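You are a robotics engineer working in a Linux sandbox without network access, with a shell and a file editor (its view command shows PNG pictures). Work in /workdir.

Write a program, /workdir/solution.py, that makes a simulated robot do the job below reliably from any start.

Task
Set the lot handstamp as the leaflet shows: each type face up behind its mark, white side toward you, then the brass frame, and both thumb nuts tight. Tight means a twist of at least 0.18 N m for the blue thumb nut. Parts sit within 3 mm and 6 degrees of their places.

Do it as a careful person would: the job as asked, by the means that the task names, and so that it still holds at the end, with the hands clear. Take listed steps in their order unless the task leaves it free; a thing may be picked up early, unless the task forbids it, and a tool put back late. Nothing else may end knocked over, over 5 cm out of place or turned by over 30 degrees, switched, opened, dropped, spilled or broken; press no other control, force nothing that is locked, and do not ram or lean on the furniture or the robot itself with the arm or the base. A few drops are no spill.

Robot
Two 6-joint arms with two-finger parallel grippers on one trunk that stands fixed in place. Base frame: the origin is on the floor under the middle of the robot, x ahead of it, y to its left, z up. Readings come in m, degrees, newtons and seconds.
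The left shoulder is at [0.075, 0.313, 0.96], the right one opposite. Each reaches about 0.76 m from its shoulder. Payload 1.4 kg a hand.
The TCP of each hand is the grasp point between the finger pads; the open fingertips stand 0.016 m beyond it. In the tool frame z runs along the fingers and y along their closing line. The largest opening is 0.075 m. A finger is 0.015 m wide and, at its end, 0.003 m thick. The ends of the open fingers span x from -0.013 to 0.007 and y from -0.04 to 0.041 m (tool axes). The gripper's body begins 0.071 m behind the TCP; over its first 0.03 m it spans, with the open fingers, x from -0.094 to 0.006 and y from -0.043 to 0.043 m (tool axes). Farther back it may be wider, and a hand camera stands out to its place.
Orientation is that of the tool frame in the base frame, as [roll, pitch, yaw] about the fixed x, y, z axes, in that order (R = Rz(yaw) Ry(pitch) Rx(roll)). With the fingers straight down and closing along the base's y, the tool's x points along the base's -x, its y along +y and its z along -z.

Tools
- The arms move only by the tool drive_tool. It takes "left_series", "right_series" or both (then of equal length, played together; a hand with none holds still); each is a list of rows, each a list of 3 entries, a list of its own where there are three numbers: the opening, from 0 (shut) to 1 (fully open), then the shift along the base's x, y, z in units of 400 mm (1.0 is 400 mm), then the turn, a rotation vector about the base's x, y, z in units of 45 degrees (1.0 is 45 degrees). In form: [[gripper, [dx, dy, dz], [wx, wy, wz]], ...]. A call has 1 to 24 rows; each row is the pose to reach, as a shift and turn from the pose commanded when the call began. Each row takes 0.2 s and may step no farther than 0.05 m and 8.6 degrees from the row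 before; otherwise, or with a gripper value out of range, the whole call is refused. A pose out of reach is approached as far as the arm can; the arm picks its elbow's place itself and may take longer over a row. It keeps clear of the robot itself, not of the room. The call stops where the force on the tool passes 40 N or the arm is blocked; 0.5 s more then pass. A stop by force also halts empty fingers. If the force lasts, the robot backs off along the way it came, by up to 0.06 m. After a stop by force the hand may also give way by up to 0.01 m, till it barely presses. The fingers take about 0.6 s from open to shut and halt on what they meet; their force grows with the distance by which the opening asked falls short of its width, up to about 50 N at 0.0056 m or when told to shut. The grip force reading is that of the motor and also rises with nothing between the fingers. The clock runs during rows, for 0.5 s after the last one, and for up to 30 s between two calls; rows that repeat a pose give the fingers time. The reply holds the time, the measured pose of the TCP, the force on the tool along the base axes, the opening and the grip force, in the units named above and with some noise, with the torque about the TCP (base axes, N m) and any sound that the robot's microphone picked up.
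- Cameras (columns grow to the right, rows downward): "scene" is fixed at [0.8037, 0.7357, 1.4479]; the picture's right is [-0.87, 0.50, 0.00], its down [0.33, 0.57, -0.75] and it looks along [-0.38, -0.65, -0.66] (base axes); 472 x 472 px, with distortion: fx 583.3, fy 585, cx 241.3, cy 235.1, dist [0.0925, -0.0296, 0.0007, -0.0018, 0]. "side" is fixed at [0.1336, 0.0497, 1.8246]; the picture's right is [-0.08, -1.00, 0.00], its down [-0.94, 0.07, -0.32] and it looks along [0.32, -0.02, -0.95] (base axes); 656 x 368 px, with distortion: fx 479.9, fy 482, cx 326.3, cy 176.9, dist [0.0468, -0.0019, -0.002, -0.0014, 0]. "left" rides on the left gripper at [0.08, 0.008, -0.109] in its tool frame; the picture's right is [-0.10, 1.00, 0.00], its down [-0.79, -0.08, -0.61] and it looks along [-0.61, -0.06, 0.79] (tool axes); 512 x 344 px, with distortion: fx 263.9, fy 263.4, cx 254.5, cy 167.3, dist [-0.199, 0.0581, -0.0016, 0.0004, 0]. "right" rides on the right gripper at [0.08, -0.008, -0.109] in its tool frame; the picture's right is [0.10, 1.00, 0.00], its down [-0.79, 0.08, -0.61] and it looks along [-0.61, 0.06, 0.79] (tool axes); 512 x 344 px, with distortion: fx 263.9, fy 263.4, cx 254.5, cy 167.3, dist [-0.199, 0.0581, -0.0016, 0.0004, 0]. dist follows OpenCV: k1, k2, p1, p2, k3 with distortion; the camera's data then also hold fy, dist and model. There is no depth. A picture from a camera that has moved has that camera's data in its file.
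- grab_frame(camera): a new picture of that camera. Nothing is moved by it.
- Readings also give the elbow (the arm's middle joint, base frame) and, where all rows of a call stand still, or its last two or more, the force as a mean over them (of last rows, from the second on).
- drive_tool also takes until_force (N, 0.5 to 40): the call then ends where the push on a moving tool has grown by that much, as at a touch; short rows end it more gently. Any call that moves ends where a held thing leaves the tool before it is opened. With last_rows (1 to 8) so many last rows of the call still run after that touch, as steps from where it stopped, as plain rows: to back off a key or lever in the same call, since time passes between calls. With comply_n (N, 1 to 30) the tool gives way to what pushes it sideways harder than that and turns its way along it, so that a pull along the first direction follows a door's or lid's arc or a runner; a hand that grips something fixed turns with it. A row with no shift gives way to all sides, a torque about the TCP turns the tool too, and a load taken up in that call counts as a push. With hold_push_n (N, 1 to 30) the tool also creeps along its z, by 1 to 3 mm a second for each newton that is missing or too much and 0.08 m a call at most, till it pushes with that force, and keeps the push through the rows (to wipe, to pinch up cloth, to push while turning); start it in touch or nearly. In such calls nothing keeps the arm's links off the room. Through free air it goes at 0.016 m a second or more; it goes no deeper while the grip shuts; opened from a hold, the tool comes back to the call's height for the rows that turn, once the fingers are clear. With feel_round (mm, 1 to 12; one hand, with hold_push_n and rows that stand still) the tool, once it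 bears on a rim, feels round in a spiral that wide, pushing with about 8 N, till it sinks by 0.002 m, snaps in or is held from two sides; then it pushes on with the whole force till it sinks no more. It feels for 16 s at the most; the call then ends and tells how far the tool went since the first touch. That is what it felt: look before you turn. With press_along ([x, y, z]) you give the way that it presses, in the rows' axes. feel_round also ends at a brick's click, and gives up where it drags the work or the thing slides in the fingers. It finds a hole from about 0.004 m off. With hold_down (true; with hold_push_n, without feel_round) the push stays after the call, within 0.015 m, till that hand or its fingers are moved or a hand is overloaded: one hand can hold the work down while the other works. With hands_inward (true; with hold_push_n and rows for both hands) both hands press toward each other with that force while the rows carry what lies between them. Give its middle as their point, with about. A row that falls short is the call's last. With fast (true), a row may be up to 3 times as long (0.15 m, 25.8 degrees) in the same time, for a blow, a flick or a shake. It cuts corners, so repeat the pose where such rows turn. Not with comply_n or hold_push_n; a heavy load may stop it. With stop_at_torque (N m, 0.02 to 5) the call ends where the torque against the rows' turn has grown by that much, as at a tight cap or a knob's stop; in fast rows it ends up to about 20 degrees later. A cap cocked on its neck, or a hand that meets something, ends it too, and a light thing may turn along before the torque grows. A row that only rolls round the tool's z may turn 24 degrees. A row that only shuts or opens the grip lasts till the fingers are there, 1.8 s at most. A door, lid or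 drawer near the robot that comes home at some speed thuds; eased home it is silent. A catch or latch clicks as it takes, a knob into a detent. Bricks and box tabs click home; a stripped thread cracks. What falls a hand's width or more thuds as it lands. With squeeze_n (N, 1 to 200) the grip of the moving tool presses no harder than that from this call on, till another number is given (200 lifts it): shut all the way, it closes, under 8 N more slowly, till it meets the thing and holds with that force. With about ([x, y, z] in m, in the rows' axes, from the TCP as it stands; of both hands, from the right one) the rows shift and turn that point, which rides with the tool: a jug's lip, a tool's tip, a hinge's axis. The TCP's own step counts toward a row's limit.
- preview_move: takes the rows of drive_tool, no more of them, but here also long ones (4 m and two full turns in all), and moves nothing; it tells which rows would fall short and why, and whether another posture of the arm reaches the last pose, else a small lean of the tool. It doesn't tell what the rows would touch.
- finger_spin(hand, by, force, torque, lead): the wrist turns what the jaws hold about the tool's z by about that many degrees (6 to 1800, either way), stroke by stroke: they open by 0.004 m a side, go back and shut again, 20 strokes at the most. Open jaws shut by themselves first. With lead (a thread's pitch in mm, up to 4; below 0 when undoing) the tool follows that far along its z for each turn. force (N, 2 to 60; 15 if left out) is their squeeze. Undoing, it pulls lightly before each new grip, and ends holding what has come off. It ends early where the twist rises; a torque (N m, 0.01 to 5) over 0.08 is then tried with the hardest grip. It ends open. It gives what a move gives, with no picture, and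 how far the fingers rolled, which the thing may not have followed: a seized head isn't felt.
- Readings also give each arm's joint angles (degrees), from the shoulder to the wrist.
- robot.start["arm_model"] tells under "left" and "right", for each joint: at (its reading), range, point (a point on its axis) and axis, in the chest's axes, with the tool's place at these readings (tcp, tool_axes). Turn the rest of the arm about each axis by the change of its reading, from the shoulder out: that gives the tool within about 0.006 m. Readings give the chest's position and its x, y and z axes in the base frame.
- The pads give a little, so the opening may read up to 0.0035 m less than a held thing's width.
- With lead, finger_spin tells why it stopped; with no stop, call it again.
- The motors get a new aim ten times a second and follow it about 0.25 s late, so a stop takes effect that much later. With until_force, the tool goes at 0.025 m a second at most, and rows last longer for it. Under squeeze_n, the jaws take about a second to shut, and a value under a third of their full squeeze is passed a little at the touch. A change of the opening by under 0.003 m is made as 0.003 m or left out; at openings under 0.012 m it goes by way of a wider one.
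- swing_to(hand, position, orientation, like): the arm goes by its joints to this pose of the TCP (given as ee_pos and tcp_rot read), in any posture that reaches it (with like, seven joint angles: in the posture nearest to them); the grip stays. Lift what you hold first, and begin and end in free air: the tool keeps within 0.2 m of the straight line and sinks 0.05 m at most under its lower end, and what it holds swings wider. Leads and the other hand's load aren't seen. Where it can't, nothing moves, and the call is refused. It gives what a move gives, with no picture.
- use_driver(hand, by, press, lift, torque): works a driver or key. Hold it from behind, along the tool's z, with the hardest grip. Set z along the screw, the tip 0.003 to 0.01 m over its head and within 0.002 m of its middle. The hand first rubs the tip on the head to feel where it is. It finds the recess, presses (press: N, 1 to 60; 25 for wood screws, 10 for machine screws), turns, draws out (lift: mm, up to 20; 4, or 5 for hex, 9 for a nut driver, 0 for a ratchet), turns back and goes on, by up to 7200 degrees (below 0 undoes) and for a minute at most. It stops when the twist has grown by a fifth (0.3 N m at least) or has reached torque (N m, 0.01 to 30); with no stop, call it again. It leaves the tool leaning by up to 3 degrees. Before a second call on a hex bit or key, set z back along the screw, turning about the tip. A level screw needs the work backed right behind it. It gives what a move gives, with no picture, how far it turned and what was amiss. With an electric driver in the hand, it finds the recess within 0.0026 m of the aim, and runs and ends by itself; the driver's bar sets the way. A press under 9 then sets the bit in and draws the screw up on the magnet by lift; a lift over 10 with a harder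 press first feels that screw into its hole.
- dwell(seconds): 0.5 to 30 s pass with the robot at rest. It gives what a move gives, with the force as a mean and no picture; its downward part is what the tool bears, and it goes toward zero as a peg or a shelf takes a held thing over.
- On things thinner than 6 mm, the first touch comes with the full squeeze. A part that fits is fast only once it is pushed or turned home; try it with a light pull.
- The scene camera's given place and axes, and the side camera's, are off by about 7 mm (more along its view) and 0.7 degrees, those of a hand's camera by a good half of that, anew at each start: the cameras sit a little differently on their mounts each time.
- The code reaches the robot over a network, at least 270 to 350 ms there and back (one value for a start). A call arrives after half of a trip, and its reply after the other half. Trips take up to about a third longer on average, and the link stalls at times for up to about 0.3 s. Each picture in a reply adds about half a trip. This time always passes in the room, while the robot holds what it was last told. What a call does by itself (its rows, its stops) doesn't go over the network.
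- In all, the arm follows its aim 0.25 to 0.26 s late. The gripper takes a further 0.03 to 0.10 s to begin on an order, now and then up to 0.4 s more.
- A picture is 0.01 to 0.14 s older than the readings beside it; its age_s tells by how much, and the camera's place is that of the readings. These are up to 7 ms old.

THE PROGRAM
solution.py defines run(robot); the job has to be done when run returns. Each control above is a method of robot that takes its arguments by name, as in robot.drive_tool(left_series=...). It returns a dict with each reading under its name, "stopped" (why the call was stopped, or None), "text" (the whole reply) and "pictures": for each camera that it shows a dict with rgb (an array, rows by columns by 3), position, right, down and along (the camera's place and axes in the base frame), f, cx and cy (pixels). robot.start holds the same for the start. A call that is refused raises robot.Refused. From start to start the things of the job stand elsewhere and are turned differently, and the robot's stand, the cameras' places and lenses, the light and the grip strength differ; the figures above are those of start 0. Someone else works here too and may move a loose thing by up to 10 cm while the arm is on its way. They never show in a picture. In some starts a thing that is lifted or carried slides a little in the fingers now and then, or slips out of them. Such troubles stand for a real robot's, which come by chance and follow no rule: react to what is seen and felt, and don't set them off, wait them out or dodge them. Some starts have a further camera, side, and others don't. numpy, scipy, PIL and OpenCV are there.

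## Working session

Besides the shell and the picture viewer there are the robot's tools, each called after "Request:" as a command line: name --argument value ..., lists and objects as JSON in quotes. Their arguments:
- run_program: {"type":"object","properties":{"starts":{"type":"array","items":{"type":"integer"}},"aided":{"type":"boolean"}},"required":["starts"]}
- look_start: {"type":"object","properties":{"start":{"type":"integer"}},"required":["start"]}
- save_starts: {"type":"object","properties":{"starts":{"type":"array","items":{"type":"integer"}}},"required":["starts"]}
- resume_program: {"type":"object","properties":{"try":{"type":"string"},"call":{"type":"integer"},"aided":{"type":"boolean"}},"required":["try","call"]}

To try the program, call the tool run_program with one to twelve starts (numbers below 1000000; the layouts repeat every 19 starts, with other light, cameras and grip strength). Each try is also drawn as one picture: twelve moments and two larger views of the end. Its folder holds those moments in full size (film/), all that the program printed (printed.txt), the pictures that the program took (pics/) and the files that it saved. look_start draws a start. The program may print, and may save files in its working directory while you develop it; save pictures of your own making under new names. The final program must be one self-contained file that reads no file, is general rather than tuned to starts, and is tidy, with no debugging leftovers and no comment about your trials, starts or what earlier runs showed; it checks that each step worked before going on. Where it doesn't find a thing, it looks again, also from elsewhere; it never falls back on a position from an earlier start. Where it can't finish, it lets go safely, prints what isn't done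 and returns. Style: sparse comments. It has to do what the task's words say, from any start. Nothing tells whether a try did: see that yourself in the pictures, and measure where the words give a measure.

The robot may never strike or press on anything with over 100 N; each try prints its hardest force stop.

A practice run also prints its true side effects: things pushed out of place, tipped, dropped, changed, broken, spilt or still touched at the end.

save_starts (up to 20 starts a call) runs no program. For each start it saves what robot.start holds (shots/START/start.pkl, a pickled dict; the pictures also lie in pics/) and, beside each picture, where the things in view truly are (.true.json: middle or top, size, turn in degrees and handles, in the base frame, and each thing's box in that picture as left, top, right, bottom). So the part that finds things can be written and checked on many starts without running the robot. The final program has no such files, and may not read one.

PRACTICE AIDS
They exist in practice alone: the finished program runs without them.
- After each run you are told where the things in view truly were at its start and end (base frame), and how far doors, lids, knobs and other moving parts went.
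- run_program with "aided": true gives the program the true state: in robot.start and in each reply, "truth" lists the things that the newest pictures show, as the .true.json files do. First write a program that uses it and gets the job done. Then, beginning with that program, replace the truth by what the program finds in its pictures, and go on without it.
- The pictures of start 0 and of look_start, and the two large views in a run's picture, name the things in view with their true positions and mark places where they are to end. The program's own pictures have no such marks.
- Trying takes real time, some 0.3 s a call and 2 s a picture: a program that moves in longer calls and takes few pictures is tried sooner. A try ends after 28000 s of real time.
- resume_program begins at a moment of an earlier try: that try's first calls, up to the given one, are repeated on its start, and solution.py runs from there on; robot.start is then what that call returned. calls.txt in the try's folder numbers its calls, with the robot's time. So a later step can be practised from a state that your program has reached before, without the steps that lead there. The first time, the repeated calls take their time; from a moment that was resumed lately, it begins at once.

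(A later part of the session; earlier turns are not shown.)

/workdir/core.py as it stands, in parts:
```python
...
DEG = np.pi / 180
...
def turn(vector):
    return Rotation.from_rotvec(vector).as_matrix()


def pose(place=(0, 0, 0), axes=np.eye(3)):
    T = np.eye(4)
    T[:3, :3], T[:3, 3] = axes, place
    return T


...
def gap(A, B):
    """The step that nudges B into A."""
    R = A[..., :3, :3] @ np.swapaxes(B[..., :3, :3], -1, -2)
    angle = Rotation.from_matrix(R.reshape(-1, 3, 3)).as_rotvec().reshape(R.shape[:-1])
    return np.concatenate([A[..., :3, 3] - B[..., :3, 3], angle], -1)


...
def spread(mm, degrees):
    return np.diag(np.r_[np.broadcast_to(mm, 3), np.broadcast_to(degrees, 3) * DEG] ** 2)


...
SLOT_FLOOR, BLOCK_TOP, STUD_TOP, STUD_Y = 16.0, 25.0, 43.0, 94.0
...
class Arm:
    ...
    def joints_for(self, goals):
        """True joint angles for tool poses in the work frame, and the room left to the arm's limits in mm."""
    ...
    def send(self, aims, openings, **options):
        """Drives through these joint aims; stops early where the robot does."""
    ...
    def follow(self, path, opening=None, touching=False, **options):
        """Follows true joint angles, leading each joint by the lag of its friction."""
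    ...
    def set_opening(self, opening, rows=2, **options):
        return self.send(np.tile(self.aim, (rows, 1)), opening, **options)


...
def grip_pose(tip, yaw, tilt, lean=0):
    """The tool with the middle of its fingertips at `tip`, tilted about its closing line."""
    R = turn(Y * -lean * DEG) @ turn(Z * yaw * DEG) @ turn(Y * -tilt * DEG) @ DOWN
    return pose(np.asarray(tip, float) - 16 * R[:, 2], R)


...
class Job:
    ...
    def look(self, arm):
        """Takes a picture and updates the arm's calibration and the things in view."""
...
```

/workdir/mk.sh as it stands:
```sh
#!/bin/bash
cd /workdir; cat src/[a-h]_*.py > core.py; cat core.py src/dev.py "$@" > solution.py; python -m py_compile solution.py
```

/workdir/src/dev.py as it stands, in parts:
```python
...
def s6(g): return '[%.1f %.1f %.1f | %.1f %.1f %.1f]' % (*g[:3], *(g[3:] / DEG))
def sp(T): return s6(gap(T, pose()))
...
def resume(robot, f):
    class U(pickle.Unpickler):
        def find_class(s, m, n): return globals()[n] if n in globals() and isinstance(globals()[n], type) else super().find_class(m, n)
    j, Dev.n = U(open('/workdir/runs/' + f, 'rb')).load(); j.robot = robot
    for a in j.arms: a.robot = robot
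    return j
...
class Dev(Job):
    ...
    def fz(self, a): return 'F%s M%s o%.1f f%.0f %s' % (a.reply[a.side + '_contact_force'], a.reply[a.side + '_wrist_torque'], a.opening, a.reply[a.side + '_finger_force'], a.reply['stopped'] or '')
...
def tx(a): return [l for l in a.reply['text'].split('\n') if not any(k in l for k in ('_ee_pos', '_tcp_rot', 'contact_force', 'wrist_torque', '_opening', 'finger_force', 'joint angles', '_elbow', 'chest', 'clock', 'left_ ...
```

```bash
cd /workdir && cat src/e_plan.py src/f_job.py src/dev.py
```

```text
# ---------------------------------------------------------------- planning

def grip_pose(tip, yaw, tilt, lean=0):
    """The tool with the middle of its fingertips at `tip`, tilted about its closing line."""
    R = turn(Y * -lean * DEG) @ turn(Z * yaw * DEG) @ turn(Y * -tilt * DEG) @ DOWN
    return pose(np.asarray(tip, float) - 16 * R[:, 2], R)


def grips_for(body):
    """Ways to hold a thing: tool poses in its frame, its widths between the pads, and their costs."""
    ways = []
    if body.kind == 'type':
        for yaw, tilt, off in itertools.product((0, 90, 180, -90), range(-50, 51, 10), (-4, -2, 0, 2, 4)):
            # The wedge of a finger grows on one side, so the tip may stand to the other.
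            along = turn(Z * yaw * DEG) @ X
            tip = along * (off + 6 * np.tan(tilt * DEG)) + Z * (20.5 + 0.04 * abs(tilt))
            ways.append((grip_pose(tip, yaw, tilt), 16 if yaw % 180 else 13.6,
                         (tilt / 22) ** 2 + (off / 4) ** 2))
    elif body.kind == 'nut':
        for yaw, tilt in itertools.product(range(0, 360, 30), range(-40, 41, 10)):
            tip = turn(Z * yaw * DEG) @ X * 4 * np.tan(tilt * DEG) + Z * (3.5 + 0.06 * abs(tilt))
            ways.append((grip_pose(tip, yaw, tilt), 26, (tilt / 22) ** 2))
    else:
        for yaw, tilt, lean in itertools.product((90, -90), range(-30, 31, 10), range(0, 25, 4)):
            tip = Z * (2.5 - 20 * np.sin(lean * DEG))
            ways.append((grip_pose(tip, yaw, tilt, lean), 40 * np.cos(lean * DEG) + 8 * np.sin(lean * DEG),
                         (tilt / 22) ** 2 + lean / 4))
    return tuple(np.array(column) for column in zip(*ways))


def clearance(obstacles, tools, opening, load=None):
    """Least distance between the obstacles and the hand, with what it carries, at each tool pose."""
    centres, radii = hand_balls(opening)
    if load is not None:
        centres, radii = np.vstack([centres, load]), np.r_[radii, np.zeros(len(load))]
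    least = []
    for T in tools:
        near = obstacles.around(T[:3, 3], 60 if load is None else 60 + np.ptp(load, axis=0).max() / 2)
        least.append((near.distance(carried(T, centres)) - radii).min())
    return np.array(least)


def outline_points(body):
    """Points along the edges of a body, in its own frame."""
    ends = carried(body.solid.T, body.solid.half[:, None] * CORNERS)[:, BOX_EDGES].reshape(-1, 2, 3)
    points = np.vstack([np.linspace(a, b, int(norm(b - a) / 10) + 2) for a, b in ends])
    return points[np.unique(np.round(points / 4), axis=0, return_index=True)[1]]


# --------------------------------------------------------------------- job

class Trouble(Exception):
    """A step did not work and has to be begun anew."""


class Job:
    def __init__(self, robot):
        self.robot = robot
        self.rng = np.random.default_rng(0)
        self.arms = [Arm(robot, side) for side in ('left', 'right')]
        self.board, self.block = make_board(), make_block()
        self.bodies = [self.board, self.block, make_leaflet()]
        self.active = None

    # Seeing

    def look(self, arm):
        """Takes a picture and updates the arm's calibration and the things in view."""
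        view = self.view = arm.picture()
        expected, doubt = view.T, arm.camera_doubt()
        resting = Edges(view, self.bodies, 5, [body for body in self.bodies if body.holder is None])
        self.found = {}
        if len(resting) < 30:
            return self.found
        best = align(view, resting, expected, doubt, (8, 5, 3, 2)), view.T
        for k in range(60):
            if best[0] > 0.7 - 0.004 * k:
                break
            view.T = nudged(expected, self.rng.multivariate_normal(np.zeros(6), doubt * (1 + k / 10)))
            best = max(best, (align(view, resting, expected, doubt, (12, 8, 5, 3, 2)), view.T), key=lambda b: b[0])
        self.share, view.T = best
        if self.share < 0.4:
            return self.found
        if arm.held:
            tool = view.T @ inv(arm.mount)
            arm.held.T = tool @ arm.grip
            A = lever(arm.held.T[:3, 3] - carried(tool, 10 * Z[None])[0]) @ np.kron(np.eye(2), tool[:3, :3])
            arm.held.doubt = A @ spread((0.4, 0.3, 0.25), (0.4, 0.7, 0.4)) @ A.T
        self.edges = Edges(view, self.bodies)
        camera_doubt, found = adjust(view, self.edges, expected, doubt, (5, 4, 3, 3, 2, 2))
        arm.learn(view.T, camera_doubt)
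        for body, (T, body_doubt, count, share) in found.items():
            self.found[body] = count, share
            if count < 12 or share < 0.45 or body is self.board:
                continue
            if body.holder:
                arm.grip = arm.mount @ inv(view.T) @ T
            else:
                body.T, body.doubt = T, (body_doubt + body.doubt) / 2
        arm.carry()
        return self.found

    # Moving

    def obstacles(self, *without):
        return Boxes([b for body in self.bodies if body.holder is None and body not in without
                      for b in body.solid.placed(body.T)])

    def travel(self, arm, goal, opening=None):
        """Goes to a tool pose by the shortest of a few ways that keeps clear of everything."""
        obstacles, start = self.obstacles(), arm.tool
        load = carried(arm.grip, outline_points(arm.held)) if arm.held else None
        width = max(arm.opening, opening or 0)
        if arm.joints_for(goal)[1] < 2 or clearance(obstacles, [goal], width, load)[0] < 0:
            raise Trouble('a pose is out of the %s hand\'s reach' % arm.side)
        best = None
        for level, back in itertools.product((0, 110, 150), (0, 40, 80, 130)):
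            ends = [shifted(T, (-0.25 * rise, 0, rise)) for T in (start, goal) for rise in [max(level - T[2, 3], 0)]]
            vias = ends + [shifted(T, (-max(back + min(T[0, 3], 0), 0), 0, 0)) for T in ends]
            q, room = arm.joints_for(np.array([vias[0], vias[2], vias[3], vias[1], goal]))
            knots = np.vstack([arm.joints, q[(room > 3) | (np.arange(5) == 4)]])
            path = arm.paced(knots)
            tools = arm.tools_at(path)
            free = clearance(obstacles, tools, width, load)
            needed = np.minimum.reduce([np.full(len(path), 14.0)] + [
                clearance(obstacles, [T], width, load)[0] - 1.5 + 0.2 * norm(tools[:, :3, 3] - T[:3, 3], axis=1)
                for T in (start, goal)])
            margin = (free - needed).min()
            if best is None or margin > best[0]:
                best = margin, path
            if margin >= 0:
                break
        if best[0] < -6:
            raise Trouble('no free way for the %s hand' % arm.side)
        if not arm.follow(best[1], opening):
            raise Trouble('the %s hand was stopped: %s' % (arm.side, arm.reply['stopped']))

    def settle(self, arm, goal, within, tries=3):
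        """Repeats small moves till the readings put the tool at the goal."""
        for _ in range(tries):
            arm.slide(goal)
            if np.all(np.abs(gap(goal, arm.tool)[:3]) < within):
                return True
        return False

    def park(self, arm):
        goal = arm.base @ pose((230, 480 * arm.mirror, 950), DOWN)
        if norm(gap(goal, arm.tool)[:3]) > 40:
            self.travel(arm, goal)

    def use(self, arm):
        if self.active is not arm:
            self.park(self.arms[1 - self.arms.index(arm)])
            self.active = arm

    # Planning

    def costs(self, arm, tools, openings, obstacles, spare):
        """How awkward each tool pose is to come down to; infinite where it can't be had."""
        room = arm.joints_for(np.array([tools, shifted(tools, Z * 45)]))[1].min(0)
        cost = np.where(room > 6, (np.maximum(24 - room, 0) / 9) ** 2, np.inf)
        for opening in np.unique(openings):
            some = np.flatnonzero((openings == opening) & np.isfinite(cost))
            free = clearance(obstacles, tools[some], opening)
            cost[some] += np.where(free > 0.2 * spare, 4 * np.maximum(1 - free / spare / 1.5, 0) ** 2, np.inf)
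        return cost

    def pick_costs(self, arm, body, T):
        grips, widths, _ = grips_for(body)
        obstacles = self.obstacles(body)
        return sum(self.costs(arm, T @ grips, widths + extra, obstacles, 2.5) for extra in (14, 0)) / 2

    def put_costs(self, arm, body, T):
        grips, widths, _ = grips_for(body)
        return self.costs(arm, T @ grips, widths - 1, self.obstacles(body), 2)

    # Handling

    def pick(self, arm, body, way):
        grips, widths, _ = grips_for(body)
        grip, width = grips[way], widths[way]
        self.use(arm)
        self.travel(arm, shifted(body.T @ grip, Z * 45), width + 14)
        self.look(arm)
        self.settle(arm, shifted(body.T @ grip, Z * 21), 2, 2)
        self.look(arm)
        self.settle(arm, body.T @ grip, 1.2)
        planned = inv(grip)
        step = gap(inv(arm.tool) @ body.T, planned) * (1, 0, 1, 0, 1, 0)
        arm.set_opening(0, squeeze_n={'type': 20, 'nut': 25, 'frame': 200}[body.kind])
        if abs(arm.opening - width) > 3.5:
            arm.set_opening(width + 14)
            raise Trouble('missed the ' + body.name)
        arm.held, body.holder, arm.grip = body, arm, nudged(planned, step)
        self.look(arm)
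        arm.slide(shifted(arm.tool, Z * 45))
        self.look(arm)

    def release(self, arm, extra=9):
        body = arm.held
        arm.set_opening(arm.opening + extra)
        arm.held = body.holder = None
        body.doubt = spread((1, 1, 1), (1.5, 1.5, 2))

    def work(self, arm, poses, pace):
        """Takes the held thing through some poses that may lie beyond what it touches."""
        tools = [arm.tool] + [T @ inv(arm.grip) for T in poses]
        paces = np.broadcast_to(pace, len(poses))
        return arm.follow(np.vstack([arm.line(a, b, p, False) for a, b, p in zip(tools, tools[1:], paces)]),
                          touching=True)

    def seat_type(self, arm, place):
        body = arm.held

        def at(x, y, z, tip=4):
            return self.block.T @ pose((x, place + y, SLOT_FLOOR + z), turn(Y * tip * DEG))

        def off():
            return (inv(at(0, 0, 0, 0)) @ body.T)[:3, 3]

        self.travel(arm, at(-2, 5, 44) @ inv(arm.grip))
        self.look(arm)
        for attempt in range(5):
            self.settle(arm, at(-2, 4, 17) @ inv(arm.grip), 1.5, 2)
            self.look(arm)
            press = 2 + attempt
            self.work(arm, [at(-2.5, -0.5 - attempt, 14), at(-2.5, -0.5 - attempt, 6), at(6 + attempt, -0.5 - attempt, 5),
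                            at(2, -1, -press)], (3, 3, 2, 3))
            print('   in', off(), self.fz(arm))
            if off()[2] < 6.5:
                self.work(arm, [at(1, -1, -press, 0), at(0, -5, -press - 1, 0)], (4, 2))
                self.look(arm)
                if abs(off()[2]) < 2.5 and abs(off()[1]) < 2.5:
                    break
        else:
            raise Trouble('the %s would not go into the slot' % body.name)
        self.release(arm)
        body.T = at(0, np.clip(off()[1], -1, 2), 0, 0)
        body.doubt = spread((0.2, 0.7, 0.1), 0.4)
        body.seated = True
        arm.slide(shifted(arm.tool, Z * 40))
        self.look(arm)


# ---- development harness
import pickle, time, sys, traceback
np.set_printoptions(precision=1, suppress=True, linewidth=170)
NAMES = {'letter l': 'L', 'letter o': 'O', 'letter t': 'T', 'letter e': 'E', 'letter f': 'F', 'figure one': '1', 'figure two': '2', 'figure three': '3', 'figure four': '4', 'figure five': '5', 'figure seven': '7', 'figure nine': '9'}
def s6(g): return '[%.1f %.1f %.1f | %.1f %.1f %.1f]' % (*g[:3], *(g[3:] / DEG))
def sp(T): return s6(gap(T, pose()))
class Proxy:
    def __init__(s, r): s.r = r; s.n = 0; s.start = r.start; s.Refused = r.Refused; s.log = []
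    def __getattr__(s, k):
        f = getattr(s.r, k)
        def g(**kw):
            s.n += 1; out = f(**kw); s.last = out
            s.log.append((k, kw, {a: b for a, b in out.items() if a != 'pictures'}))
            return out
        return g
def resume(robot, f):
    class U(pickle.Unpickler):
        def find_class(s, m, n): return globals()[n] if n in globals() and isinstance(globals()[n], type) else super().find_class(m, n)
    j, Dev.n = U(open('/workdir/runs/' + f, 'rb')).load(); j.robot = robot
    for a in j.arms: a.robot = robot
    return j
LOG = []
_follow = Arm.follow
def follow(self, path, opening=None, touching=False, **o):
    r0, a0, s0 = self.reading, self.aim, self.sag.copy(); d = _follow(self, path, opening, touching, **o)
    LOG.append(dict(side=self.side, r0=r0, a0=a0, sag=s0, path=path - self.offsets - self.slack, aim=self.aim, r=self.reading, touching=touching, done=d, held=self.held and self.held.kind))
    return d
Arm.follow = follow
def run(robot):
    p = Proxy(robot)
    try: main(p)
    except Exception: traceback.print_exc(file=sys.stdout)
    pickle.dump((LOG, p.log), open('log.pkl', 'wb'))
class Dev(Job):
    n = 0
    quiet = False
    def look(self, arm, *a, **k):
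        before = arm.tool; self.share = 0; self.edges = None
        pre = dict(marks=self.block.print_edges, bodies={b.name: (b.T.copy(), b.doubt.copy(), b.holder is not None) for b in self.bodies}, tool=before, doubt=arm.camera_doubt(), mount=arm.mount, opening=arm.opening, side=arm.side)
        F = super().look(arm, *a, **k); v = self.view; Dev.n += 1
        im = cv2.resize((255 * (v.rgb[:, :, ::-1] / 255) ** .7).astype(np.uint8), None, fx=2, fy=2, interpolation=cv2.INTER_CUBIC)
        if self.edges is not None and len(self.edges):
            e = self.edges; o, w, p, r = e.measure(v, np.array([b.T for b in e.bodies]), 2)
            for u, ok in zip(v.project(p), abs(o) < 1): cv2.circle(im, tuple((((u + .5) * 2 - .5) * 16).astype(int)), 8, (0, 255, 0) if ok else (255, 0, 255), -1, cv2.LINE_AA, 4)
        cv2.imwrite('k%03d.jpg' % Dev.n, im[::-1, ::-1])
        pre.update(pic=dict(rgb=v.rgb, f=v.focal[0], fy=v.focal[1], cx=v.centre[0], cy=v.centre[1], dist=v.dist), T=v.T, after={b.name: b.T.copy() for b in self.bodies})
        pickle.dump(pre, open('k%03d.pkl' % Dev.n, 'wb'))
        if not self.quiet: print('  k%03d %s t%.0f %.2f' % (Dev.n, arm.side[0], arm.reply['clock'], self.share), s6(gap(arm.tool, before)), ' '.join('%s:%d/%d' % (b.name.split()[-1], 100 * f[1], f[0]) for b, f in F.items() if b.kind != 'fixed' and norm(b.T[:3, 3] - arm.tool[:3, 3]) < 90 or b is self.block), ('held ' + sp(arm.held.T)) if arm.held else '')
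        return F
    def boot(self, origin, extra=None):
        P = {'L': (-45, 173), '2': (-45, 217), 'E': (-45, 261), '9': (-45, 305), 'F': (-45, -173), '1': (-45, -217), 'T': (-45, -261), 'O': (-45, -305), '4': (17, 173), '7': (17, 217), '3': (17, 261), '5': (17, 305)}
        self.types = {g: make_type(g, pose((*p, 0))) for g, p in P.items()}
        self.nuts = [make_nut('nut %d' % i, pose((*p, 0))) for i, p in enumerate(NUT_PLACES)]
        self.frame = make_frame(pose(FRAME_PLACE))
        self.bodies += list(self.types.values()) + self.nuts + [self.frame]
        for b in self.bodies:
            if extra and b.name in extra: b.T = extra[b.name]
        for a in self.arms:
            a.base = pose(-np.array(origin)); a.doubt[:3, :3] = np.eye(3) * 9
        for a in self.arms:
            self.use(a)
            shots = []
            for o in (30, 75):
                self.travel(a, grip_pose((-20, 220 * a.mirror, 110) if o > 50 else (-150, 170 * a.mirror, 110), 0, 12), o)
                shots.append((a.picture(), a.opening))
            sc, m = fit_mount(shots, a.mount, a.mirror, self.rng); print('mount', round(sc, 2), s6(gap(m, a.mount))); a.mount = m
            self.look(a)
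            self.travel(a, grip_pose((-70, 110 * a.mirror, 100), 45 * -a.mirror, 10)); self.look(a)
        self.travel(a, grip_pose((-5, -15, 85), 20, 20), 75); self.look(a); self.look(a)
        self.block.print_edges = learn_marks(self.view, self.block); print('marks', len(self.block.print_edges)); self.look(a)
    def ck(self, name):
        r = self.robot; self.robot = None
        for a in self.arms: a.robot = None
        pickle.dump((self, Dev.n), open(name + '.ck', 'wb')); self.robot = r
        for a in self.arms: a.robot = r
        print('checkpoint', name, 'call', r.n)
    def choose(self, b, goal, pen=0):
        G, W, C = grips_for(b)
        cost = np.array([C + self.pick_costs(a, b, b.T) + self.put_costs(a, b, goal) + pen for a in self.arms])
        ai, k = np.unravel_index(cost.argmin(), cost.shape); a = self.arms[ai]; print(b.name, a.side, k, cost.min(1), sp(G[k] @ inv(pose(axes=DOWN))))
        assert np.isfinite(cost.min())
        return a, k
    def fz(self, a): return 'F%s M%s o%.1f f%.0f %s' % (a.reply[a.side + '_contact_force'], a.reply[a.side + '_wrist_torque'], a.opening, a.reply[a.side + '_finger_force'], a.reply['stopped'] or '')
import types as _t
_m = sys.modules['devmod'] = _t.ModuleType('devmod')
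for _k, _v in list(globals().items()):
    if isinstance(_v, type) and _v.__module__ == __name__: _v.__module__ = 'devmod'; setattr(_m, _k, _v)
def tx(a): return [l for l in a.reply['text'].split('\n') if not any(k in l for k in ('_ee_pos', '_tcp_rot', 'contact_force', 'wrist_torque', '_opening', 'finger_force', 'joint angles', '_elbow', 'chest', 'clock', 'left_mean', 'joints allow'))]
```

```bash
cd /workdir && for f in src/x2.py src/x3.py src/x4.py src/x5.py tmp/mm.py tmp/z2.py; do echo "== $f"; cat $f; done; tail -50 runs/023_start10/printed.txt; ls runs/023_start10 runs/021_start10 | head -80
```

```text
== src/x2.py
import types as _t
sys.modules.setdefault(__name__, _t.ModuleType(__name__)).__dict__.update(globals())
def main(robot):
    j = Dev(robot); j.boot((428, 0, 722), {'nut 0': yawed((20, -176, 0), 29)}); j.quiet = True
    for i, g in enumerate(LINE):
        b = j.types[g]; goal = j.block.T @ pose((0, (i - 3.5) * PITCH, SLOT_FLOOR))
        a, k = j.choose(b, goal, (grips_for(b)[1] < 15) * 50)
        j.pick(a, b, k); j.seat_type(a, (i - 3.5) * PITCH); print(' left at', s6(gap(b.T, goal)), j.found.get(b))
    j.quiet = False
    j.travel(a, grip_pose((10, 0, 95), 0, 20), 75); j.look(a); j.look(a)
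    for g in LINE: print(g, sp(inv(j.block.T) @ j.types[g].T))
    j.ck('types')
    b = j.frame; goal = j.block.T @ pose((0, 0, BLOCK_TOP)); a, k = j.choose(b, goal)
    j.pick(a, b, k); print(j.fz(a), a.sag / DEG)
    j.travel(a, shifted(goal, Z * 45) @ inv(a.grip)); j.look(a)
    j.settle(a, shifted(goal, Z * 32) @ inv(a.grip), 1); j.look(a); print('hover', s6(gap(b.T, goal)), j.fz(a))
    j.settle(a, shifted(goal, Z * 31) @ inv(a.grip), 1); j.look(a); print('hover', s6(gap(b.T, goal)), j.fz(a))
    j.ck('hover')
    j.work(a, [shifted(goal, Z * 20)], 2); print('down', s6(gap(b.T, goal)), j.fz(a)); j.look(a)
    j.work(a, [shifted(goal, Z * 12)], 2); print('down', s6(gap(b.T, goal)), j.fz(a)); j.look(a)
== src/x3.py
def main(robot):
    j = Dev(robot); j.quiet = True; j.boot((428, 0, 722), {'nut 0': yawed((20, -176, 0), 29)}); j.quiet = False
    b = j.nuts[0]; goal = j.block.T @ pose((0, -STUD_Y, STUD_TOP)); a, k = j.choose(b, goal)
    j.pick(a, b, k); print(j.fz(a), a.sag / DEG)
    j.travel(a, shifted(goal, Z * 25) @ inv(a.grip)); j.look(a)
    at = lambda x, y, z: shifted(goal, (x, y, z)) @ inv(a.grip)
    for k in range(2):
        print('poise', s6(a.poise(at(0, 0, 8)))); j.look(a); print('hover', s6(gap(b.T, goal)))
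    j.ck('nut'); j.quiet = True
    for n in range(12):
        a.tremble([at(0, 0, z) for z in np.linspace(5, -2, 6)], strength=0.8, fade=5); h = s6(gap(b.T, goal))
        a.tremble([at(0, 0, -2)] * 4, np.linspace(0, -2, 4)[:, None] * Z, strength=0.8, fade=5); print(h, '->', s6(gap(b.T, goal)), j.fz(a))
        if gap(b.T, goal)[2] < -2: j.look(a); print('    seen', s6(gap(b.T, goal))); j.ck('on%d' % n)
        a.tremble([at(0, 0, z) for z in np.linspace(-3, 7, 5)], fade=4)
== src/x4.py
def main(robot):
    j = Dev(robot); a = j.arms[1]; a.base = pose((-428, 0, -722))
    a.follow(a.paced(np.array([a.joints, a.joints_for(grip_pose((-30, -94, 110), 45, 0))[0]])), 30)
    R = []
    def go(tag, aims, o=30):
        a.send(np.atleast_2d(aims), o); R.append((tag, a.aim.copy(), a.reading.copy(), a.reply['clock'], a.reply.get('right_mean force', a.reply['right_contact_force']), a.reply['right_wrist_torque']))
    q0 = a.aim.copy()
    rng = np.random.default_rng(1)
    S = np.array((1, 1, -1, 1, 1, 1))
    pats = {'A': (2, 1.0, 0.4, 11), 'B': (1, 2.0, 0.5, 22), 'C': (1, 1.4, 0.6, 22), 'D': (1, 1.5, 0.6, 10), 'E': (1, 1.0, 0.6, 22), 'F': (2, 0.75, 0.5, 11)}
    for name, (rep, a0, a1, n) in pats.items():
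        for k in range(16):
            q = q0 + rng.normal(0, 0.6, 6) * DEG
            amp = np.repeat(np.linspace(a0, a1, n) * (-1) ** np.arange(n), rep)
            go(name, np.vstack([q + amp[:, None] * PLAY * S, q]))
    a.follow(a.paced(np.array([a.joints, a.joints_for(grip_pose((-125, -94, 60), 45, 0))[0], a.joints_for(grip_pose((-125, -94, -5), 45, 0))[0]])), 0)
    T = a.forward(a.aim)[0]
    for dz in (20, 40, 55):
        for k in range(10):
            q = a.inverse(nudged(T, np.r_[rng.normal(0, dz / 10, 2), -dz, rng.normal(0, 1.5, 3) * DEG]), a.aim)[0]
            go('press', np.vstack([a.in_rows(q[None]), q, q, q]), 0)
    q = a.inverse(shifted(T, Z * 60), a.aim)[0]; go('up', a.in_rows(q[None]), 0)
    pickle.dump(R, open('R.pkl', 'wb'))
== src/x5.py
def main(robot):
    j = resume(robot, '021_start10/on0.ck'); a = j.arms[1]; b = j.nuts[0]; goal = j.block.T @ pose((0, -STUD_Y, STUD_TOP)); j.quiet = True
    j.release(a, 16)
    tilt = 25
    at = lambda yaw: grip_pose(b.T[:3, 3] + turn(Z * yaw * DEG) @ (4 * np.tan(tilt * DEG), 0, 3.5 + 0.06 * tilt), yaw, tilt)
    def sweep(y0, y1): return a.joints_for(np.array([at(y) for y in np.linspace(y0, y1, int(abs(y1 - y0) / 7) + 2)]))
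    print(sweep(80, -10)[1])
    a.slide(shifted(a.tool, Z * 20)); j.travel(a, shifted(at(80), Z * 20)); a.slide(at(80))
    for k in range(34):
        if k % 4 == 0:
            b.doubt = spread((0.3, 0.3, 1), (0.2, 0.2, 10)); j.look(a); print('   nut', s6(gap(b.T, goal)), j.found.get(b))
        e0 = s6(gap(a.tool, at(80)))
        a.set_opening(0, squeeze_n=8)
        a.follow(sweep(80, -10)[0], touching=True)
        print(k, e0, s6(gap(a.tool, at(-10))), j.fz(a), ((a.aim - a.reading - a.sag) / DEG)[3:])
        tight = a.reply['right_wrist_torque'][2] > 0.13
        a.set_opening(42)
        a.follow(sweep(-10, 80)[0]); b.T = shifted(b.T, -0.25 * Z)
        if tight and k > 20: break
    j.look(a); print('   nut', s6(gap(b.T, goal)), j.found.get(b))
    a.follow(sweep(80, 50)[0]); a.poise(at(50))
    j.ck('snug')
    a.set_opening(0, squeeze_n=200)
    for y in np.arange(50, 20, -1.5):
        a.send(np.tile(a.joints_for(at(y))[0] - a.offsets - a.slack + a.sag, (3, 1)), 0)
        print(y, s6(gap(a.tool, at(y))), j.fz(a), tx(a))
== tmp/mm.py
import sys,cv2,numpy as np
# mm.py out cols scale rot files...
out,cols,sc,rot=sys.argv[1],int(sys.argv[2]),float(sys.argv[3]),int(sys.argv[4])
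ims=[]
for f in sys.argv[5:]:
    im=cv2.imread(f)
    if rot: im=im[::-1,::-1]
    im=cv2.resize(im,None,fx=sc,fy=sc,interpolation=cv2.INTER_CUBIC)
    cv2.putText(im,f.split('/')[-1],(5,18),0,0.55,(0,255,255),1)
    ims.append(im)
H=max(i.shape[0] for i in ims);W=max(i.shape[1] for i in ims)
rows=(len(ims)+cols-1)//cols
M=np.zeros((H*rows,W*cols,3),np.uint8)
for j,im in enumerate(ims): M[(j//cols)*H:(j//cols)*H+im.shape[0],(j%cols)*W:(j%cols)*W+im.shape[1]]=im
cv2.imwrite(out,M)
== tmp/z2.py
import sys; sys.path.insert(0,'/workdir')
from core import *
import pickle
def crop(f,centre,circles,S=12,h=32):
    d=pickle.load(open(f'runs/{f}.pkl','rb')); v=View(d['pic'],d['T'])
    T=d['after'][centre[0]]@pose(centre[1])
    c=np.round(v.project(T[:3,3])).astype(int); x0,y0=c-h
    im=np.pad(v.rgb,((60,60),(60,60),(0,0)))[y0+60:y0+60+2*h,x0+60:x0+60+2*h,::-1]
    im=cv2.resize((255*(im/255)**.6).astype(np.uint8),None,fx=S,fy=S,interpolation=cv2.INTER_CUBIC)
    for r,z,col in circles:
        t=np.linspace(0,2*np.pi,40)
        for u in v.project(carried(T,np.c_[r*np.cos(t),r*np.sin(t),z+0*t])): cv2.circle(im,tuple(((u-[x0,y0]+.5)*S).astype(int)),1,col,-1)
    return cv2.resize(im[::-1,::-1],(620,620))
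N=[(13.2,13,(0,255,0)),(3,13,(0,255,0)),(13.2,4,(0,255,255)),(13.2,0,(0,0,255))]
Sd=[(2.6,18.5,(0,255,0)),(2.6,0,(0,0,255))]
H=[(3,8,(0,255,0))]
ims=[crop('020_start12/k010',('nut 0',(0,0,0)),N,h=36),crop('020_start12/k010',('nut 1',(0,0,0)),N,h=36),crop('020_start12/k011',('nut 0',(0,0,0)),N,h=40),
 crop('020_start12/k009',('block',(0,-94,25)),Sd),crop('020_start12/k011',('block',(0,-94,25)),Sd),crop('013_start10/k010',('brass frame',(0,94,0)),H,h=24)]
cv2.imwrite('tmp/m1.png',np.vstack([np.hstack(ims[:3]),np.hstack(ims[3:])]))
1 [0.8 -0.4 1.0 | -0.2 0.0 -0.4] [1.8 -0.1 1.1 | 0.0 -0.1 0.1] F[-1.3, -1.6, 1.0] M[-0.01, 0.01, 0.1] o25.8 f6  [0.3 0.4 0.6]
2 [0.5 -1.3 0.8 | -0.3 0.0 -0.3] [0.8 0.2 1.2 | -0.0 -0.0 0.1] F[-1.8, -1.7, -1.3] M[0.1, 0.01, 0.05] o24.8 f5  [0.2 0.3 0.5]
3 [0.2 -0.3 -0.2 | -0.1 -0.0 -0.4] [1.4 0.1 0.1 | 0.0 -0.2 0.1] F[-0.9, -1.4, 0.2] M[0.02, 0.05, 0.0] o24.8 f11  [0.6 0.4 0.6]
   nut [-0.5 0.4 -4.8 | 0.1 -0.1 -1.7] (np.int64(73), np.float64(0.8338502481443348))
4 [-0.5 0.5 0.3 | -0.2 0.2 -0.4] [1.3 0.4 0.9 | 0.1 -0.1 0.3] F[-1.2, -0.9, 0.6] M[-0.03, -0.07, 0.08] o24.8 f11  [0.5 0.4 0.7]
5 [0.2 -0.6 0.4 | -0.1 -0.1 -0.0] [-0.0 0.5 0.1 | -0.1 0.5 0.2] F[-0.8, -0.6, 0.4] M[0.07, 0.01, 0.02] o24.8 f6  [-0.4  0.6  0.5]
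6 [1.1 -1.1 -0.1 | -0.3 -0.2 -0.2] [0.6 0.3 0.2 | 0.0 0.1 0.3] F[-1.5, -2.2, 0.3] M[0.06, -0.03, 0.04] o24.8 f6  [0.4 0.5 0.7]
7 [0.2 -0.6 0.2 | -0.2 -0.1 0.1] [1.1 0.4 1.0 | -0.3 -0.1 0.3] F[-1.7, -1.0, -0.2] M[0.07, -0.04, 0.05] o24.8 f5  [0.1 0.2 0.7]
   nut [-0.3 0.4 -5.9 | 0.1 -0.1 -1.5] (np.int64(77), np.float64(0.9249302049116362))
8 [0.6 -0.1 0.5 | -0.2 -0.0 -0.1] [0.2 0.1 0.3 | -0.1 -0.0 0.6] F[-1.6, -0.7, -0.1] M[0.02, 0.0, 0.02] o24.8 f6  [0.5 0.4 0.9]
9 [0.3 0.1 1.5 | 0.0 -0.1 -0.1] [-0.3 0.2 1.0 | -0.0 0.1 0.6] F[-0.7, -2.2, 1.8] M[0.02, -0.01, 0.05] o24.8 f5  [0.4 0.5 0.9]
10 [0.2 -0.4 0.4 | 0.0 -0.1 -0.4] [0.5 -0.3 0.8 | 0.1 0.0 0.4] F[-0.9, -1.0, -0.8] M[-0.03, 0.02, 0.02] o24.8 f6  [0.5 0.7 0.8]
11 [1.0 -0.3 0.3 | -0.1 0.1 -0.2] [0.9 -0.1 0.2 | -0.1 -0.2 0.4] F[-0.4, -1.1, 0.0] M[-0.03, -0.01, 0.05] o24.8 f6  [0.8 0.3 0.8]
   nut [-0.1 0.4 -6.9 | 0.1 -0.1 -3.0] (np.int64(77), np.float64(0.679160887175841))
12 [-0.4 -0.4 0.5 | -0.2 -0.1 -0.1] [1.0 0.4 0.7 | -0.0 -0.3 0.2] F[-1.2, -0.8, 0.6] M[0.02, -0.04, 0.02] o24.8 f5  [0.7 0.2 0.5]
13 [-0.1 -1.2 -0.2 | -0.1 0.1 -0.1] [-0.3 0.6 0.2 | 0.0 0.2 0.6] F[-1.6, -1.3, 0.2] M[0.04, -0.01, 0.06] o24.8 f5  [0.3 0.7 0.9]
14 [0.4 -0.9 0.3 | -0.1 0.2 -0.0] [-0.4 0.5 0.4 | -0.1 0.0 0.4] F[-1.8, -0.5, 1.1] M[0.03, 0.0, -0.03] o24.8 f5  [0.4 0.4 0.6]
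15 [0.9 -0.8 0.7 | -0.1 -0.0 -0.1] [0.3 0.8 0.4 | -0.0 -0.1 0.2] F[-1.1, -1.6, -0.2] M[0.03, -0.05, 0.05] o24.8 f5  [0.4 0.3 0.5]
   nut [-0.1 0.4 -7.9 | 0.1 -0.1 -1.7] (np.int64(76), np.float64(0.9611268031313163))
16 [-0.1 -0.6 0.9 | -0.2 -0.1 -0.0] [0.7 0.2 1.2 | 0.2 -0.0 0.6] F[-2.1, -2.0, 1.0] M[0.05, -0.04, 0.05] o24.8 f10  [0.6 0.7 1. ]
17 [0.0 -1.3 0.0 | -0.1 -0.2 0.1] [0.2 0.1 0.3 | -0.1 0.1 0.5] F[-0.6, -1.4, 0.2] M[0.02, -0.06, 0.05] o24.8 f6  [0.4 0.5 0.9]
18 [0.0 -0.9 0.3 | -0.1 -0.1 -0.2] [0.2 0.4 0.4 | 0.1 -0.1 0.3] F[-0.1, -0.8, 0.5] M[-0.02, -0.06, 0.03] o24.8 f10  [0.7 0.4 0.6]
19 [1.0 -0.5 -0.5 | -0.3 -0.1 -0.3] [0.3 0.6 -0.3 | 0.1 -0.0 0.3] F[-1.8, -0.4, 1.2] M[-0.04, 0.05, 0.07] o24.8 f10  [0.7 0.5 0.6]
   nut [0.1 0.3 -8.9 | 0.2 -0.1 -1.6] (np.int64(76), np.float64(0.7996235635171975))
20 [0.3 -0.5 0.5 | 0.0 -0.0 -0.0] [1.1 0.4 0.8 | 0.2 -0.2 0.3] F[0.3, 0.2, 1.0] M[-0.02, 0.07, 0.06] o24.8 f10  [0.7 0.5 0.7]
21 [0.8 -0.4 0.2 | -0.1 -0.1 -0.3] [-0.1 0.6 0.4 | 0.0 -0.0 0.5] F[-1.9, -1.3, 0.9] M[0.1, -0.08, 0.09] o24.8 f6  [0.6 0.5 0.8]
22 [-0.0 -0.4 0.3 | 0.0 -0.0 0.1] [0.5 0.2 0.4 | 0.1 -0.1 0.3] F[-1.6, -2.0, -0.7] M[0.04, -0.05, 0.03] o24.8 f7  [0.6 0.5 0.7]
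23 [-0.2 -1.1 0.1 | 0.0 -0.0 -0.0] [0.1 0.6 -0.2 | -0.2 0.4 1.0] F[-2.0, -1.3, -0.5] M[0.09, -0.05, 0.21] o24.8 f11  [0.1 0.7 1.3]
   nut [-0.1 0.3 -10.0 | 0.2 -0.1 -1.6] (np.int64(75), np.float64(0.8505537143435644))
checkpoint snug call 112
50.0 [0.2 0.3 -0.3 | 0.0 0.1 0.0] F[-1.2, -0.3, 0.2] M[0.01, -0.03, -0.02] o25.5 f54  ['right_mean force: [-0.42, -0.11, 0.08]']
48.5 [0.2 0.7 -0.2 | 0.0 0.1 1.2] F[-0.7, 0.0, 0.6] M[-0.03, -0.09, 0.05] o25.5 f54  ['right_mean force: [-0.24, 0.25, 0.38]']
47.0 [0.5 0.5 -0.1 | -0.1 0.1 1.7] F[0.2, -1.2, 2.6] M[-0.07, -0.1, 0.15] o25.5 f54  ['right_mean force: [0.05, 0.2, 2.11]']
45.5 [0.5 0.7 -0.1 | -0.2 0.2 1.6] F[1.2, -0.3, 0.6] M[-0.07, -0.11, 0.14] o25.5 f54  ['right_mean force: [0.36, 0.41, 1.29]']
44.0 [0.4 0.5 -0.1 | -0.2 -0.1 1.6] F[0.5, -0.1, 1.6] M[-0.12, -0.08, 0.15] o25.2 f54  ['right_mean force: [0.66, 0.64, 1.65]']
42.5 [0.2 0.4 -0.2 | -0.2 0.2 1.6] F[1.2, 0.6, 0.6] M[-0.06, -0.1, 0.15] o25.2 f55  ['right_mean force: [0.29, 0.22, 0.22]']
41.0 [0.5 0.4 -0.2 | 0.0 0.1 1.3] F[0.7, 0.7, -0.6] M[-0.05, -0.05, 0.02] o25.2 f55  ['right_mean force: [-0.01, -0.52, 1.59]']
39.5 [0.4 0.4 -0.3 | 0.1 0.2 1.1] F[0.3, 0.6, 0.8] M[-0.13, -0.04, 0.05] o24.8 f54  ['right_mean force: [0.32, 0.29, 0.65]']
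38.0 [0.3 0.0 -0.3 | 0.1 0.4 0.8] F[0.4, 1.5, 2.1] M[-0.08, -0.1, -0.02] o24.5 f54  ['right_mean force: [-0.15, 0.17, 1.82]']
36.5 [0.4 -0.2 -0.3 | 0.2 0.3 1.0] F[0.4, 1.5, 3.1] M[-0.14, -0.09, 0.01] o24.5 f54  ['right_mean force: [-0.25, 0.37, 2.07]']
35.0 [0.2 -0.2 -0.3 | 0.2 0.2 1.5] F[0.7, -0.1, 0.3] M[-0.05, -0.09, 0.14] o24.1 f54  ['right_mean force: [0.17, 0.14, 0.91]']
33.5 [0.3 -0.3 -0.2 | 0.0 0.2 1.8] F[-0.3, -0.5, 1.1] M[-0.04, -0.1, 0.18] o24.1 f54  ['right_mean force: [-0.22, 0.04, 1.22]']
32.0 [0.2 -0.2 -0.3 | -0.1 0.1 1.9] F[-0.4, -0.4, 1.1] M[-0.09, -0.1, 0.15] o24.1 f54  ['right_mean force: [-0.23, 0.16, 1.86]']
30.5 [-0.0 0.2 -0.1 | -0.3 0.1 2.0] F[-0.4, 0.3, 0.6] M[-0.02, -0.09, 0.17] o24.1 f54  ['right_mean force: [-0.19, -0.01, 0.76]']
29.0 [0.3 -0.4 -0.1 | -0.3 0.1 2.1] F[0.2, -0.2, 0.0] M[-0.09, -0.06, 0.24] o24.1 f55  ['right_mean force: [0.19, -0.06, 0.28]']
27.5 [0.2 -0.3 -0.1 | -0.2 0.1 2.1] F[0.7, -0.4, 0.2] M[-0.06, -0.08, 0.25] o24.1 f54  ['right_mean force: [0.17, 0.21, 0.55]']
26.0 [0.4 -0.6 -0.1 | -0.2 0.1 2.1] F[-0.4, 0.6, -0.3] M[-0.08, -0.15, 0.25] o24.1 f54  ['right_mean force: [-0.07, 0.47, 0.23]']
24.5 [0.3 -0.5 -0.2 | -0.2 0.1 2.1] F[-0.1, 0.1, -0.3] M[-0.14, -0.09, 0.22] o24.1 f54  ['right_mean force: [0.06, 0.27, 0.23]']
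23.0 [0.2 -0.5 -0.1 | -0.3 0.0 2.0] F[-0.6, 0.5, 0.3] M[-0.09, -0.09, 0.29] o24.1 f54  ['right_mean force: [0.05, -0.03, 0.27]']
21.5 [0.2 -0.7 -0.1 | -0.3 -0.0 2.3] F[-0.1, 0.9, -0.3] M[-0.1, -0.07, 0.29] o24.1 f54  ['right_mean force: [0.38, 0.21, -0.34]']
runs/021_start10:
calls.txt
film
film.png
k001.jpg
k001.pkl
k002.jpg
k002.pkl
k003.jpg
k003.pkl
k004.jpg
k004.pkl
k005.jpg
k005.pkl
k006.jpg
k006.pkl
k007.jpg
k007.pkl
k008.jpg
k008.pkl
k009.jpg
k009.pkl
k010.jpg
k010.pkl
k011.jpg
k011.pkl
k012.jpg
k012.pkl
k013.jpg
k013.pkl
k014.jpg
k014.pkl
k015.jpg
k015.pkl
k016.jpg
k016.pkl
k017.jpg
k017.pkl
k018.jpg
k018.pkl
k019.jpg
k019.pkl
k020.jpg
k020.pkl
k021.jpg
k021.pkl
k022.jpg
k022.pkl
k023.jpg
k023.pkl
k024.jpg
k024.pkl
k025.jpg
k025.pkl
k026.jpg
k026.pkl
log.pkl
nut.ck
on0.ck
on1.ck
on10.ck
on11.ck
on2.ck
on3.ck
on4.ck
on5.ck
on6.ck
on7.ck
on8.ck
on9.ck
pics
printed.txt
solution.py

runs/023_start10:
calls.txt
film
film.png
k016.jpg
k016.pkl
```

View /workdir/start0/pics/000_scene.png

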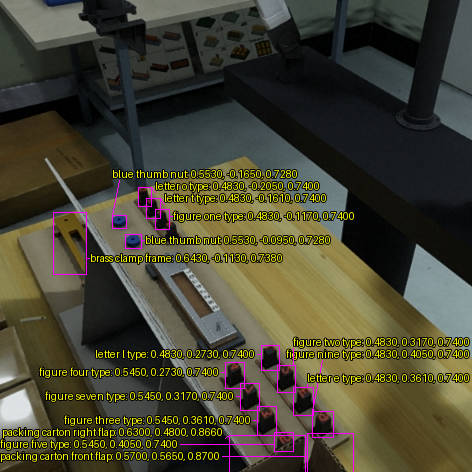

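View /workdir/start0/pics/000_side.png

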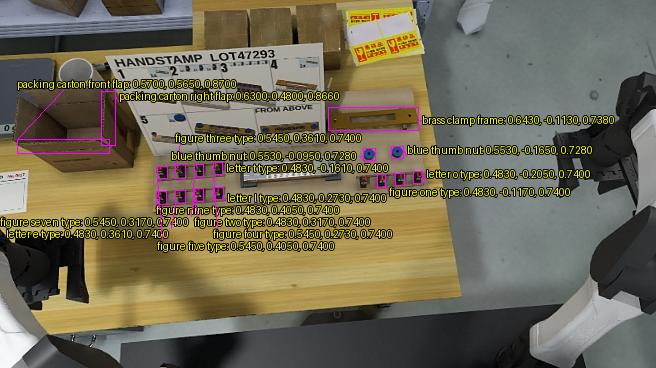

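```bash
cd /workdir && head -3 runs/023_start10/calls.txt | cut -c1-200; wc -l runs/023_start10/calls.txt; sed -n '40,45p;150,158p' runs/023_start10/calls.txt | cut -c1-200; ls runs/023_start10
```

```text
1 3.7 s drive_tool
2 6.0 s drive_tool
3 6.2 s grab_frame
175 runs/023_start10/calls.txt
40 70.3 s drive_tool
41 73.1 s drive_tool
42 73.4 s grab_frame
43 75.0 s drive_tool
44 76.4 s drive_tool
45 78.9 s drive_tool
150 355.5 s drive_tool
151 358.5 s drive_tool
152 361.5 s drive_tool
153 364.6 s drive_tool
154 367.6 s drive_tool
155 369.0 s drive_tool
156 370.4 s drive_tool
157 371.9 s drive_tool
158 373.3 s drive_tool
calls.txt
film
film.png
k016.jpg
k016.pkl
k017.jpg
k017.pkl
k018.jpg
k018.pkl
k019.jpg
k019.pkl
k020.jpg
k020.pkl
k021.jpg
k021.pkl
k022.jpg
k022.pkl
log.pkl
pics
printed.txt
snug.ck
solution.py
```

```bash
cd /workdir && cat > src/x6.py <<'EOF'
def main(robot):
    j = resume(robot, '023_start10/snug.ck'); a = j.arms[1]; b = j.nuts[0]; goal = j.block.T @ pose((0, -STUD_Y, STUD_TOP)); j.quiet = True
    tilt = 25
    at = lambda yaw: grip_pose(b.T[:3, 3] + turn(Z * yaw * DEG) @ (4 * np.tan(tilt * DEG), 0, 3.5 + 0.06 * tilt), yaw, tilt)
    def sweep(y0, y1): return a.joints_for(np.array([at(y) for y in np.linspace(y0, y1, int(abs(y1 - y0) / 7) + 2)]))
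    for rep in range(2):
        a.set_opening(0, squeeze_n=200)
        for y in np.arange(50, -12, -4):
            a.send(np.tile(a.joints_for(at(y))[0] - a.offsets - a.slack + a.sag, (3, 1)), 0)
            print(y, s6(gap(a.tool, at(y))), j.fz(a), tx(a))
        a.set_opening(42)
        a.follow(sweep(-10, 50)[0]); b.doubt = spread((0.3, 0.3, 1), (0.2, 0.2, 10)); j.look(a); print('   nut', s6(gap(b.T, goal)), j.found.get(b), sp(j.block.T))
EOF
./mk.sh src/x6.py
```

```text
(no output)
```

Request:
resume_program --try "023_start10" --call 154

```text
start 10: the program ran to its end; ended at 426 s after 40 calls; force stops 0; side effects: none; picture: runs/024_start10/film.png
truly, at the start (base frame, m): figure nine type middle [0.383, 0.305, 0.74], turned -90.0 degrees; figure two type middle [0.383, 0.217, 0.74], turned -90.0 degrees; letter l type middle [0.383, 0.173, 0.74], turned -90.0 degrees; figure three type middle [0.445, 0.261, 0.74], turned -90.0 degrees; figure seven type middle [0.445, 0.217, 0.74], turned -90.0 degrees; figure four type middle [0.445, 0.173, 0.74], turned -90.0 degrees; letter t type middle [0.383, -0.261, 0.74], turned -90.0 degrees; letter o type middle [0.383, -0.305, 0.74], turned -90.0 degrees; brass clamp frame middle [0.543, -0.213, 0.738], turned -90.0 degrees; blue thumb nut middle [0.448, -0.176, 0.728], turned 29.0 degrees; blue thumb nut middle [0.453, -0.265, 0.728], turned -90.0 degrees; letter f type middle [0.383, -0.173, 0.74], turned -90.0 degrees; stamp leaflet middle [0.56, 0.118, 0.867], turned -90.0 degrees; letter e type middle [0.383, 0.261, 0.74], turned -90.0 degrees; figure one type middle [0.383, -0.217, 0.74], turned -90.0 degrees; figure five type middle [0.445, 0.305, 0.74], turned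 -90.0 degrees
truly, at the end (base frame, m): figure nine type middle [0.383, 0.305, 0.74], turned -90.0 degrees; figure two type middle [0.383, 0.217, 0.74], turned -90.0 degrees; letter l type middle [0.383, 0.173, 0.74], turned -90.0 degrees; figure three type middle [0.445, 0.261, 0.74], turned -90.0 degrees; figure seven type middle [0.445, 0.217, 0.74], turned -90.0 degrees; figure four type middle [0.445, 0.173, 0.74], turned -90.0 degrees; letter t type middle [0.383, -0.261, 0.74], turned -90.0 degrees; letter o type middle [0.383, -0.305, 0.74], turned -90.0 degrees; brass clamp frame middle [0.543, -0.213, 0.738], turned -90.0 degrees; blue thumb nut middle [0.428, -0.094, 0.762], turned 1.0 degrees; blue thumb nut middle [0.453, -0.265, 0.728], turned -90.0 degrees; letter f type middle [0.383, -0.173, 0.74], turned -90.0 degrees; handstamp block middle [0.428, 0.0, 0.744], turned -90.0 degrees; stamp board middle [0.494, 0.0, 0.722], turned -90.0 degrees; figure one type middle [0.383, -0.217, 0.74], turned -90.0 degrees; packing carton front flap middle [0.47, 0.465, 0.87], turned to 6.0 degrees (shut -90.0, open 60.0)
truly, parts that move: packing carton front flap turns from -90 (shut) to 60 (open) degrees: 6 at the start, 6 to 6 on the way, 6 at the end
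ght_mean force: [-0.04, -0.58, -0.02]']
-6 [-0.8 0.5 -0.2 | 0.0 0.0 2.7] F[-0.2, -0.2, 0.1] M[-0.01, -0.01, 0.39] o25.8 f54  ['right_mean force: [-0.16, -1.43, -0.13]']
-10 [0.1 0.4 0.1 | 0.1 -0.1 2.0] F[-0.3, -1.1, -0.8] M[-0.09, 0.03, 0.27] o25.5 f54  ['right_mean force: [0.18, -0.97, -0.22]']
   nut [-0.1 0.4 -9.9 | 0.2 -0.1 -12.6] (np.int64(72), np.float64(1.0)) [-0.1 -0.2 -0.1 | 0.0 -0.0 0.1]
50 [0.2 0.0 -0.1 | 0.1 -0.1 -0.3] F[-0.2, -0.6, -1.0] M[0.02, 0.0, 0.0] o25.8 f54  ['right_mean force: [0.22, 0.22, -0.67]']
46 [-0.1 0.6 -0.1 | 0.0 -0.1 3.2] F[0.3, -1.2, 1.0] M[0.04, 0.06, 0.4] o25.8 f54  ['right_mean force: [0.72, -0.6, 2.09]']
42 [0.7 1.0 0.1 | 0.1 -0.4 3.5] F[0.9, 0.2, 0.4] M[-0.08, -0.04, 0.45] o25.8 f54  ['right_mean force: [1.11, -0.18, 1.14]']
38 [0.9 0.7 0.1 | -0.0 -0.2 3.1] F[0.2, 0.5, -0.3] M[-0.11, -0.1, 0.36] o25.8 f54  ['right_mean force: [0.83, 0.18, 0.56]']
34 [1.2 1.4 0.2 | 0.1 -0.2 2.3] F[1.4, 0.0, 0.6] M[-0.06, -0.08, 0.25] o25.5 f52  ['right_mean force: [1.12, 0.54, 0.91]']
30 [1.5 1.3 0.4 | 0.2 -0.2 1.6] F[0.7, 0.0, -0.1] M[-0.1, -0.08, 0.1] o25.2 f50  ['right_mean force: [0.62, 0.73, -0.35]']
26 [2.0 1.8 0.1 | 0.2 -0.4 0.9] F[0.3, 1.0, -2.3] M[-0.04, -0.04, 0.05] o24.5 f47  ['right_mean force: [1.11, 0.5, -2.36]']
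22 [2.1 1.7 0.2 | 0.1 -0.6 2.3] F[0.7, -0.6, -0.8] M[0.0, 0.05, 0.3] o24.1 f45  ['right_mean force: [1.36, -0.03, -2.33]']
18 [2.6 1.5 0.3 | -0.0 -0.8 3.6] F[1.8, -1.3, -0.9] M[0.28, 0.06, 0.64] o24.1 f45  ['right_mean force: [1.63, -1.0, -2.27]']
14 [2.5 1.8 0.5 | -0.1 -0.9 5.5] F[1.5, -1.7, -1.5] M[0.16, -0.01, 0.85] o24.1 f46  ['right_mean force: [1.34, -2.12, -2.1]']
10 [2.8 1.7 0.7 | 0.1 -1.0 5.0] F[1.0, -2.2, -1.2] M[0.23, 0.01, 0.78] o24.8 f49  ['right_mean force: [1.07, -1.46, -1.82]']
6 [3.4 1.6 0.9 | -0.0 -1.1 4.3] F[1.1, -0.8, -2.9] M[0.07, 0.0, 0.66] o25.2 f52  ['right_mean force: [1.31, -1.24, -2.21]']
2 [2.7 1.0 0.9 | -0.0 -0.8 3.7] F[0.9, -1.3, -2.7] M[0.12, -0.08, 0.59] o25.5 f53  ['right_mean force: [0.65, -2.15, -2.48]']
-2 [2.1 0.5 1.1 | -0.2 -0.4 3.2] F[1.4, -0.9, -2.4] M[-0.15, 0.06, 0.41] o25.8 f54  ['right_mean force: [0.51, -1.21, -1.88]']
-6 [0.8 0.4 0.9 | -0.1 -0.2 2.5] F[-0.4, -0.1, -2.2] M[-0.12, 0.01, 0.34] o25.8 f53  ['right_mean force: [0.15, -0.78, -2.06]']
-10 [0.1 0.1 0.7 | 0.1 0.2 1.9] F[0.5, 0.1, -2.7] M[-0.08, 0.02, 0.2] o25.5 f53  ['right_mean force: [-0.03, -0.49, -2.06]']
   nut [-0.1 0.4 -9.9 | 0.2 -0.1 -12.9] (np.int64(80), np.float64(1.0)) [-0.1 -0.2 -0.1 | 0.0 -0.0 0.1]
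```

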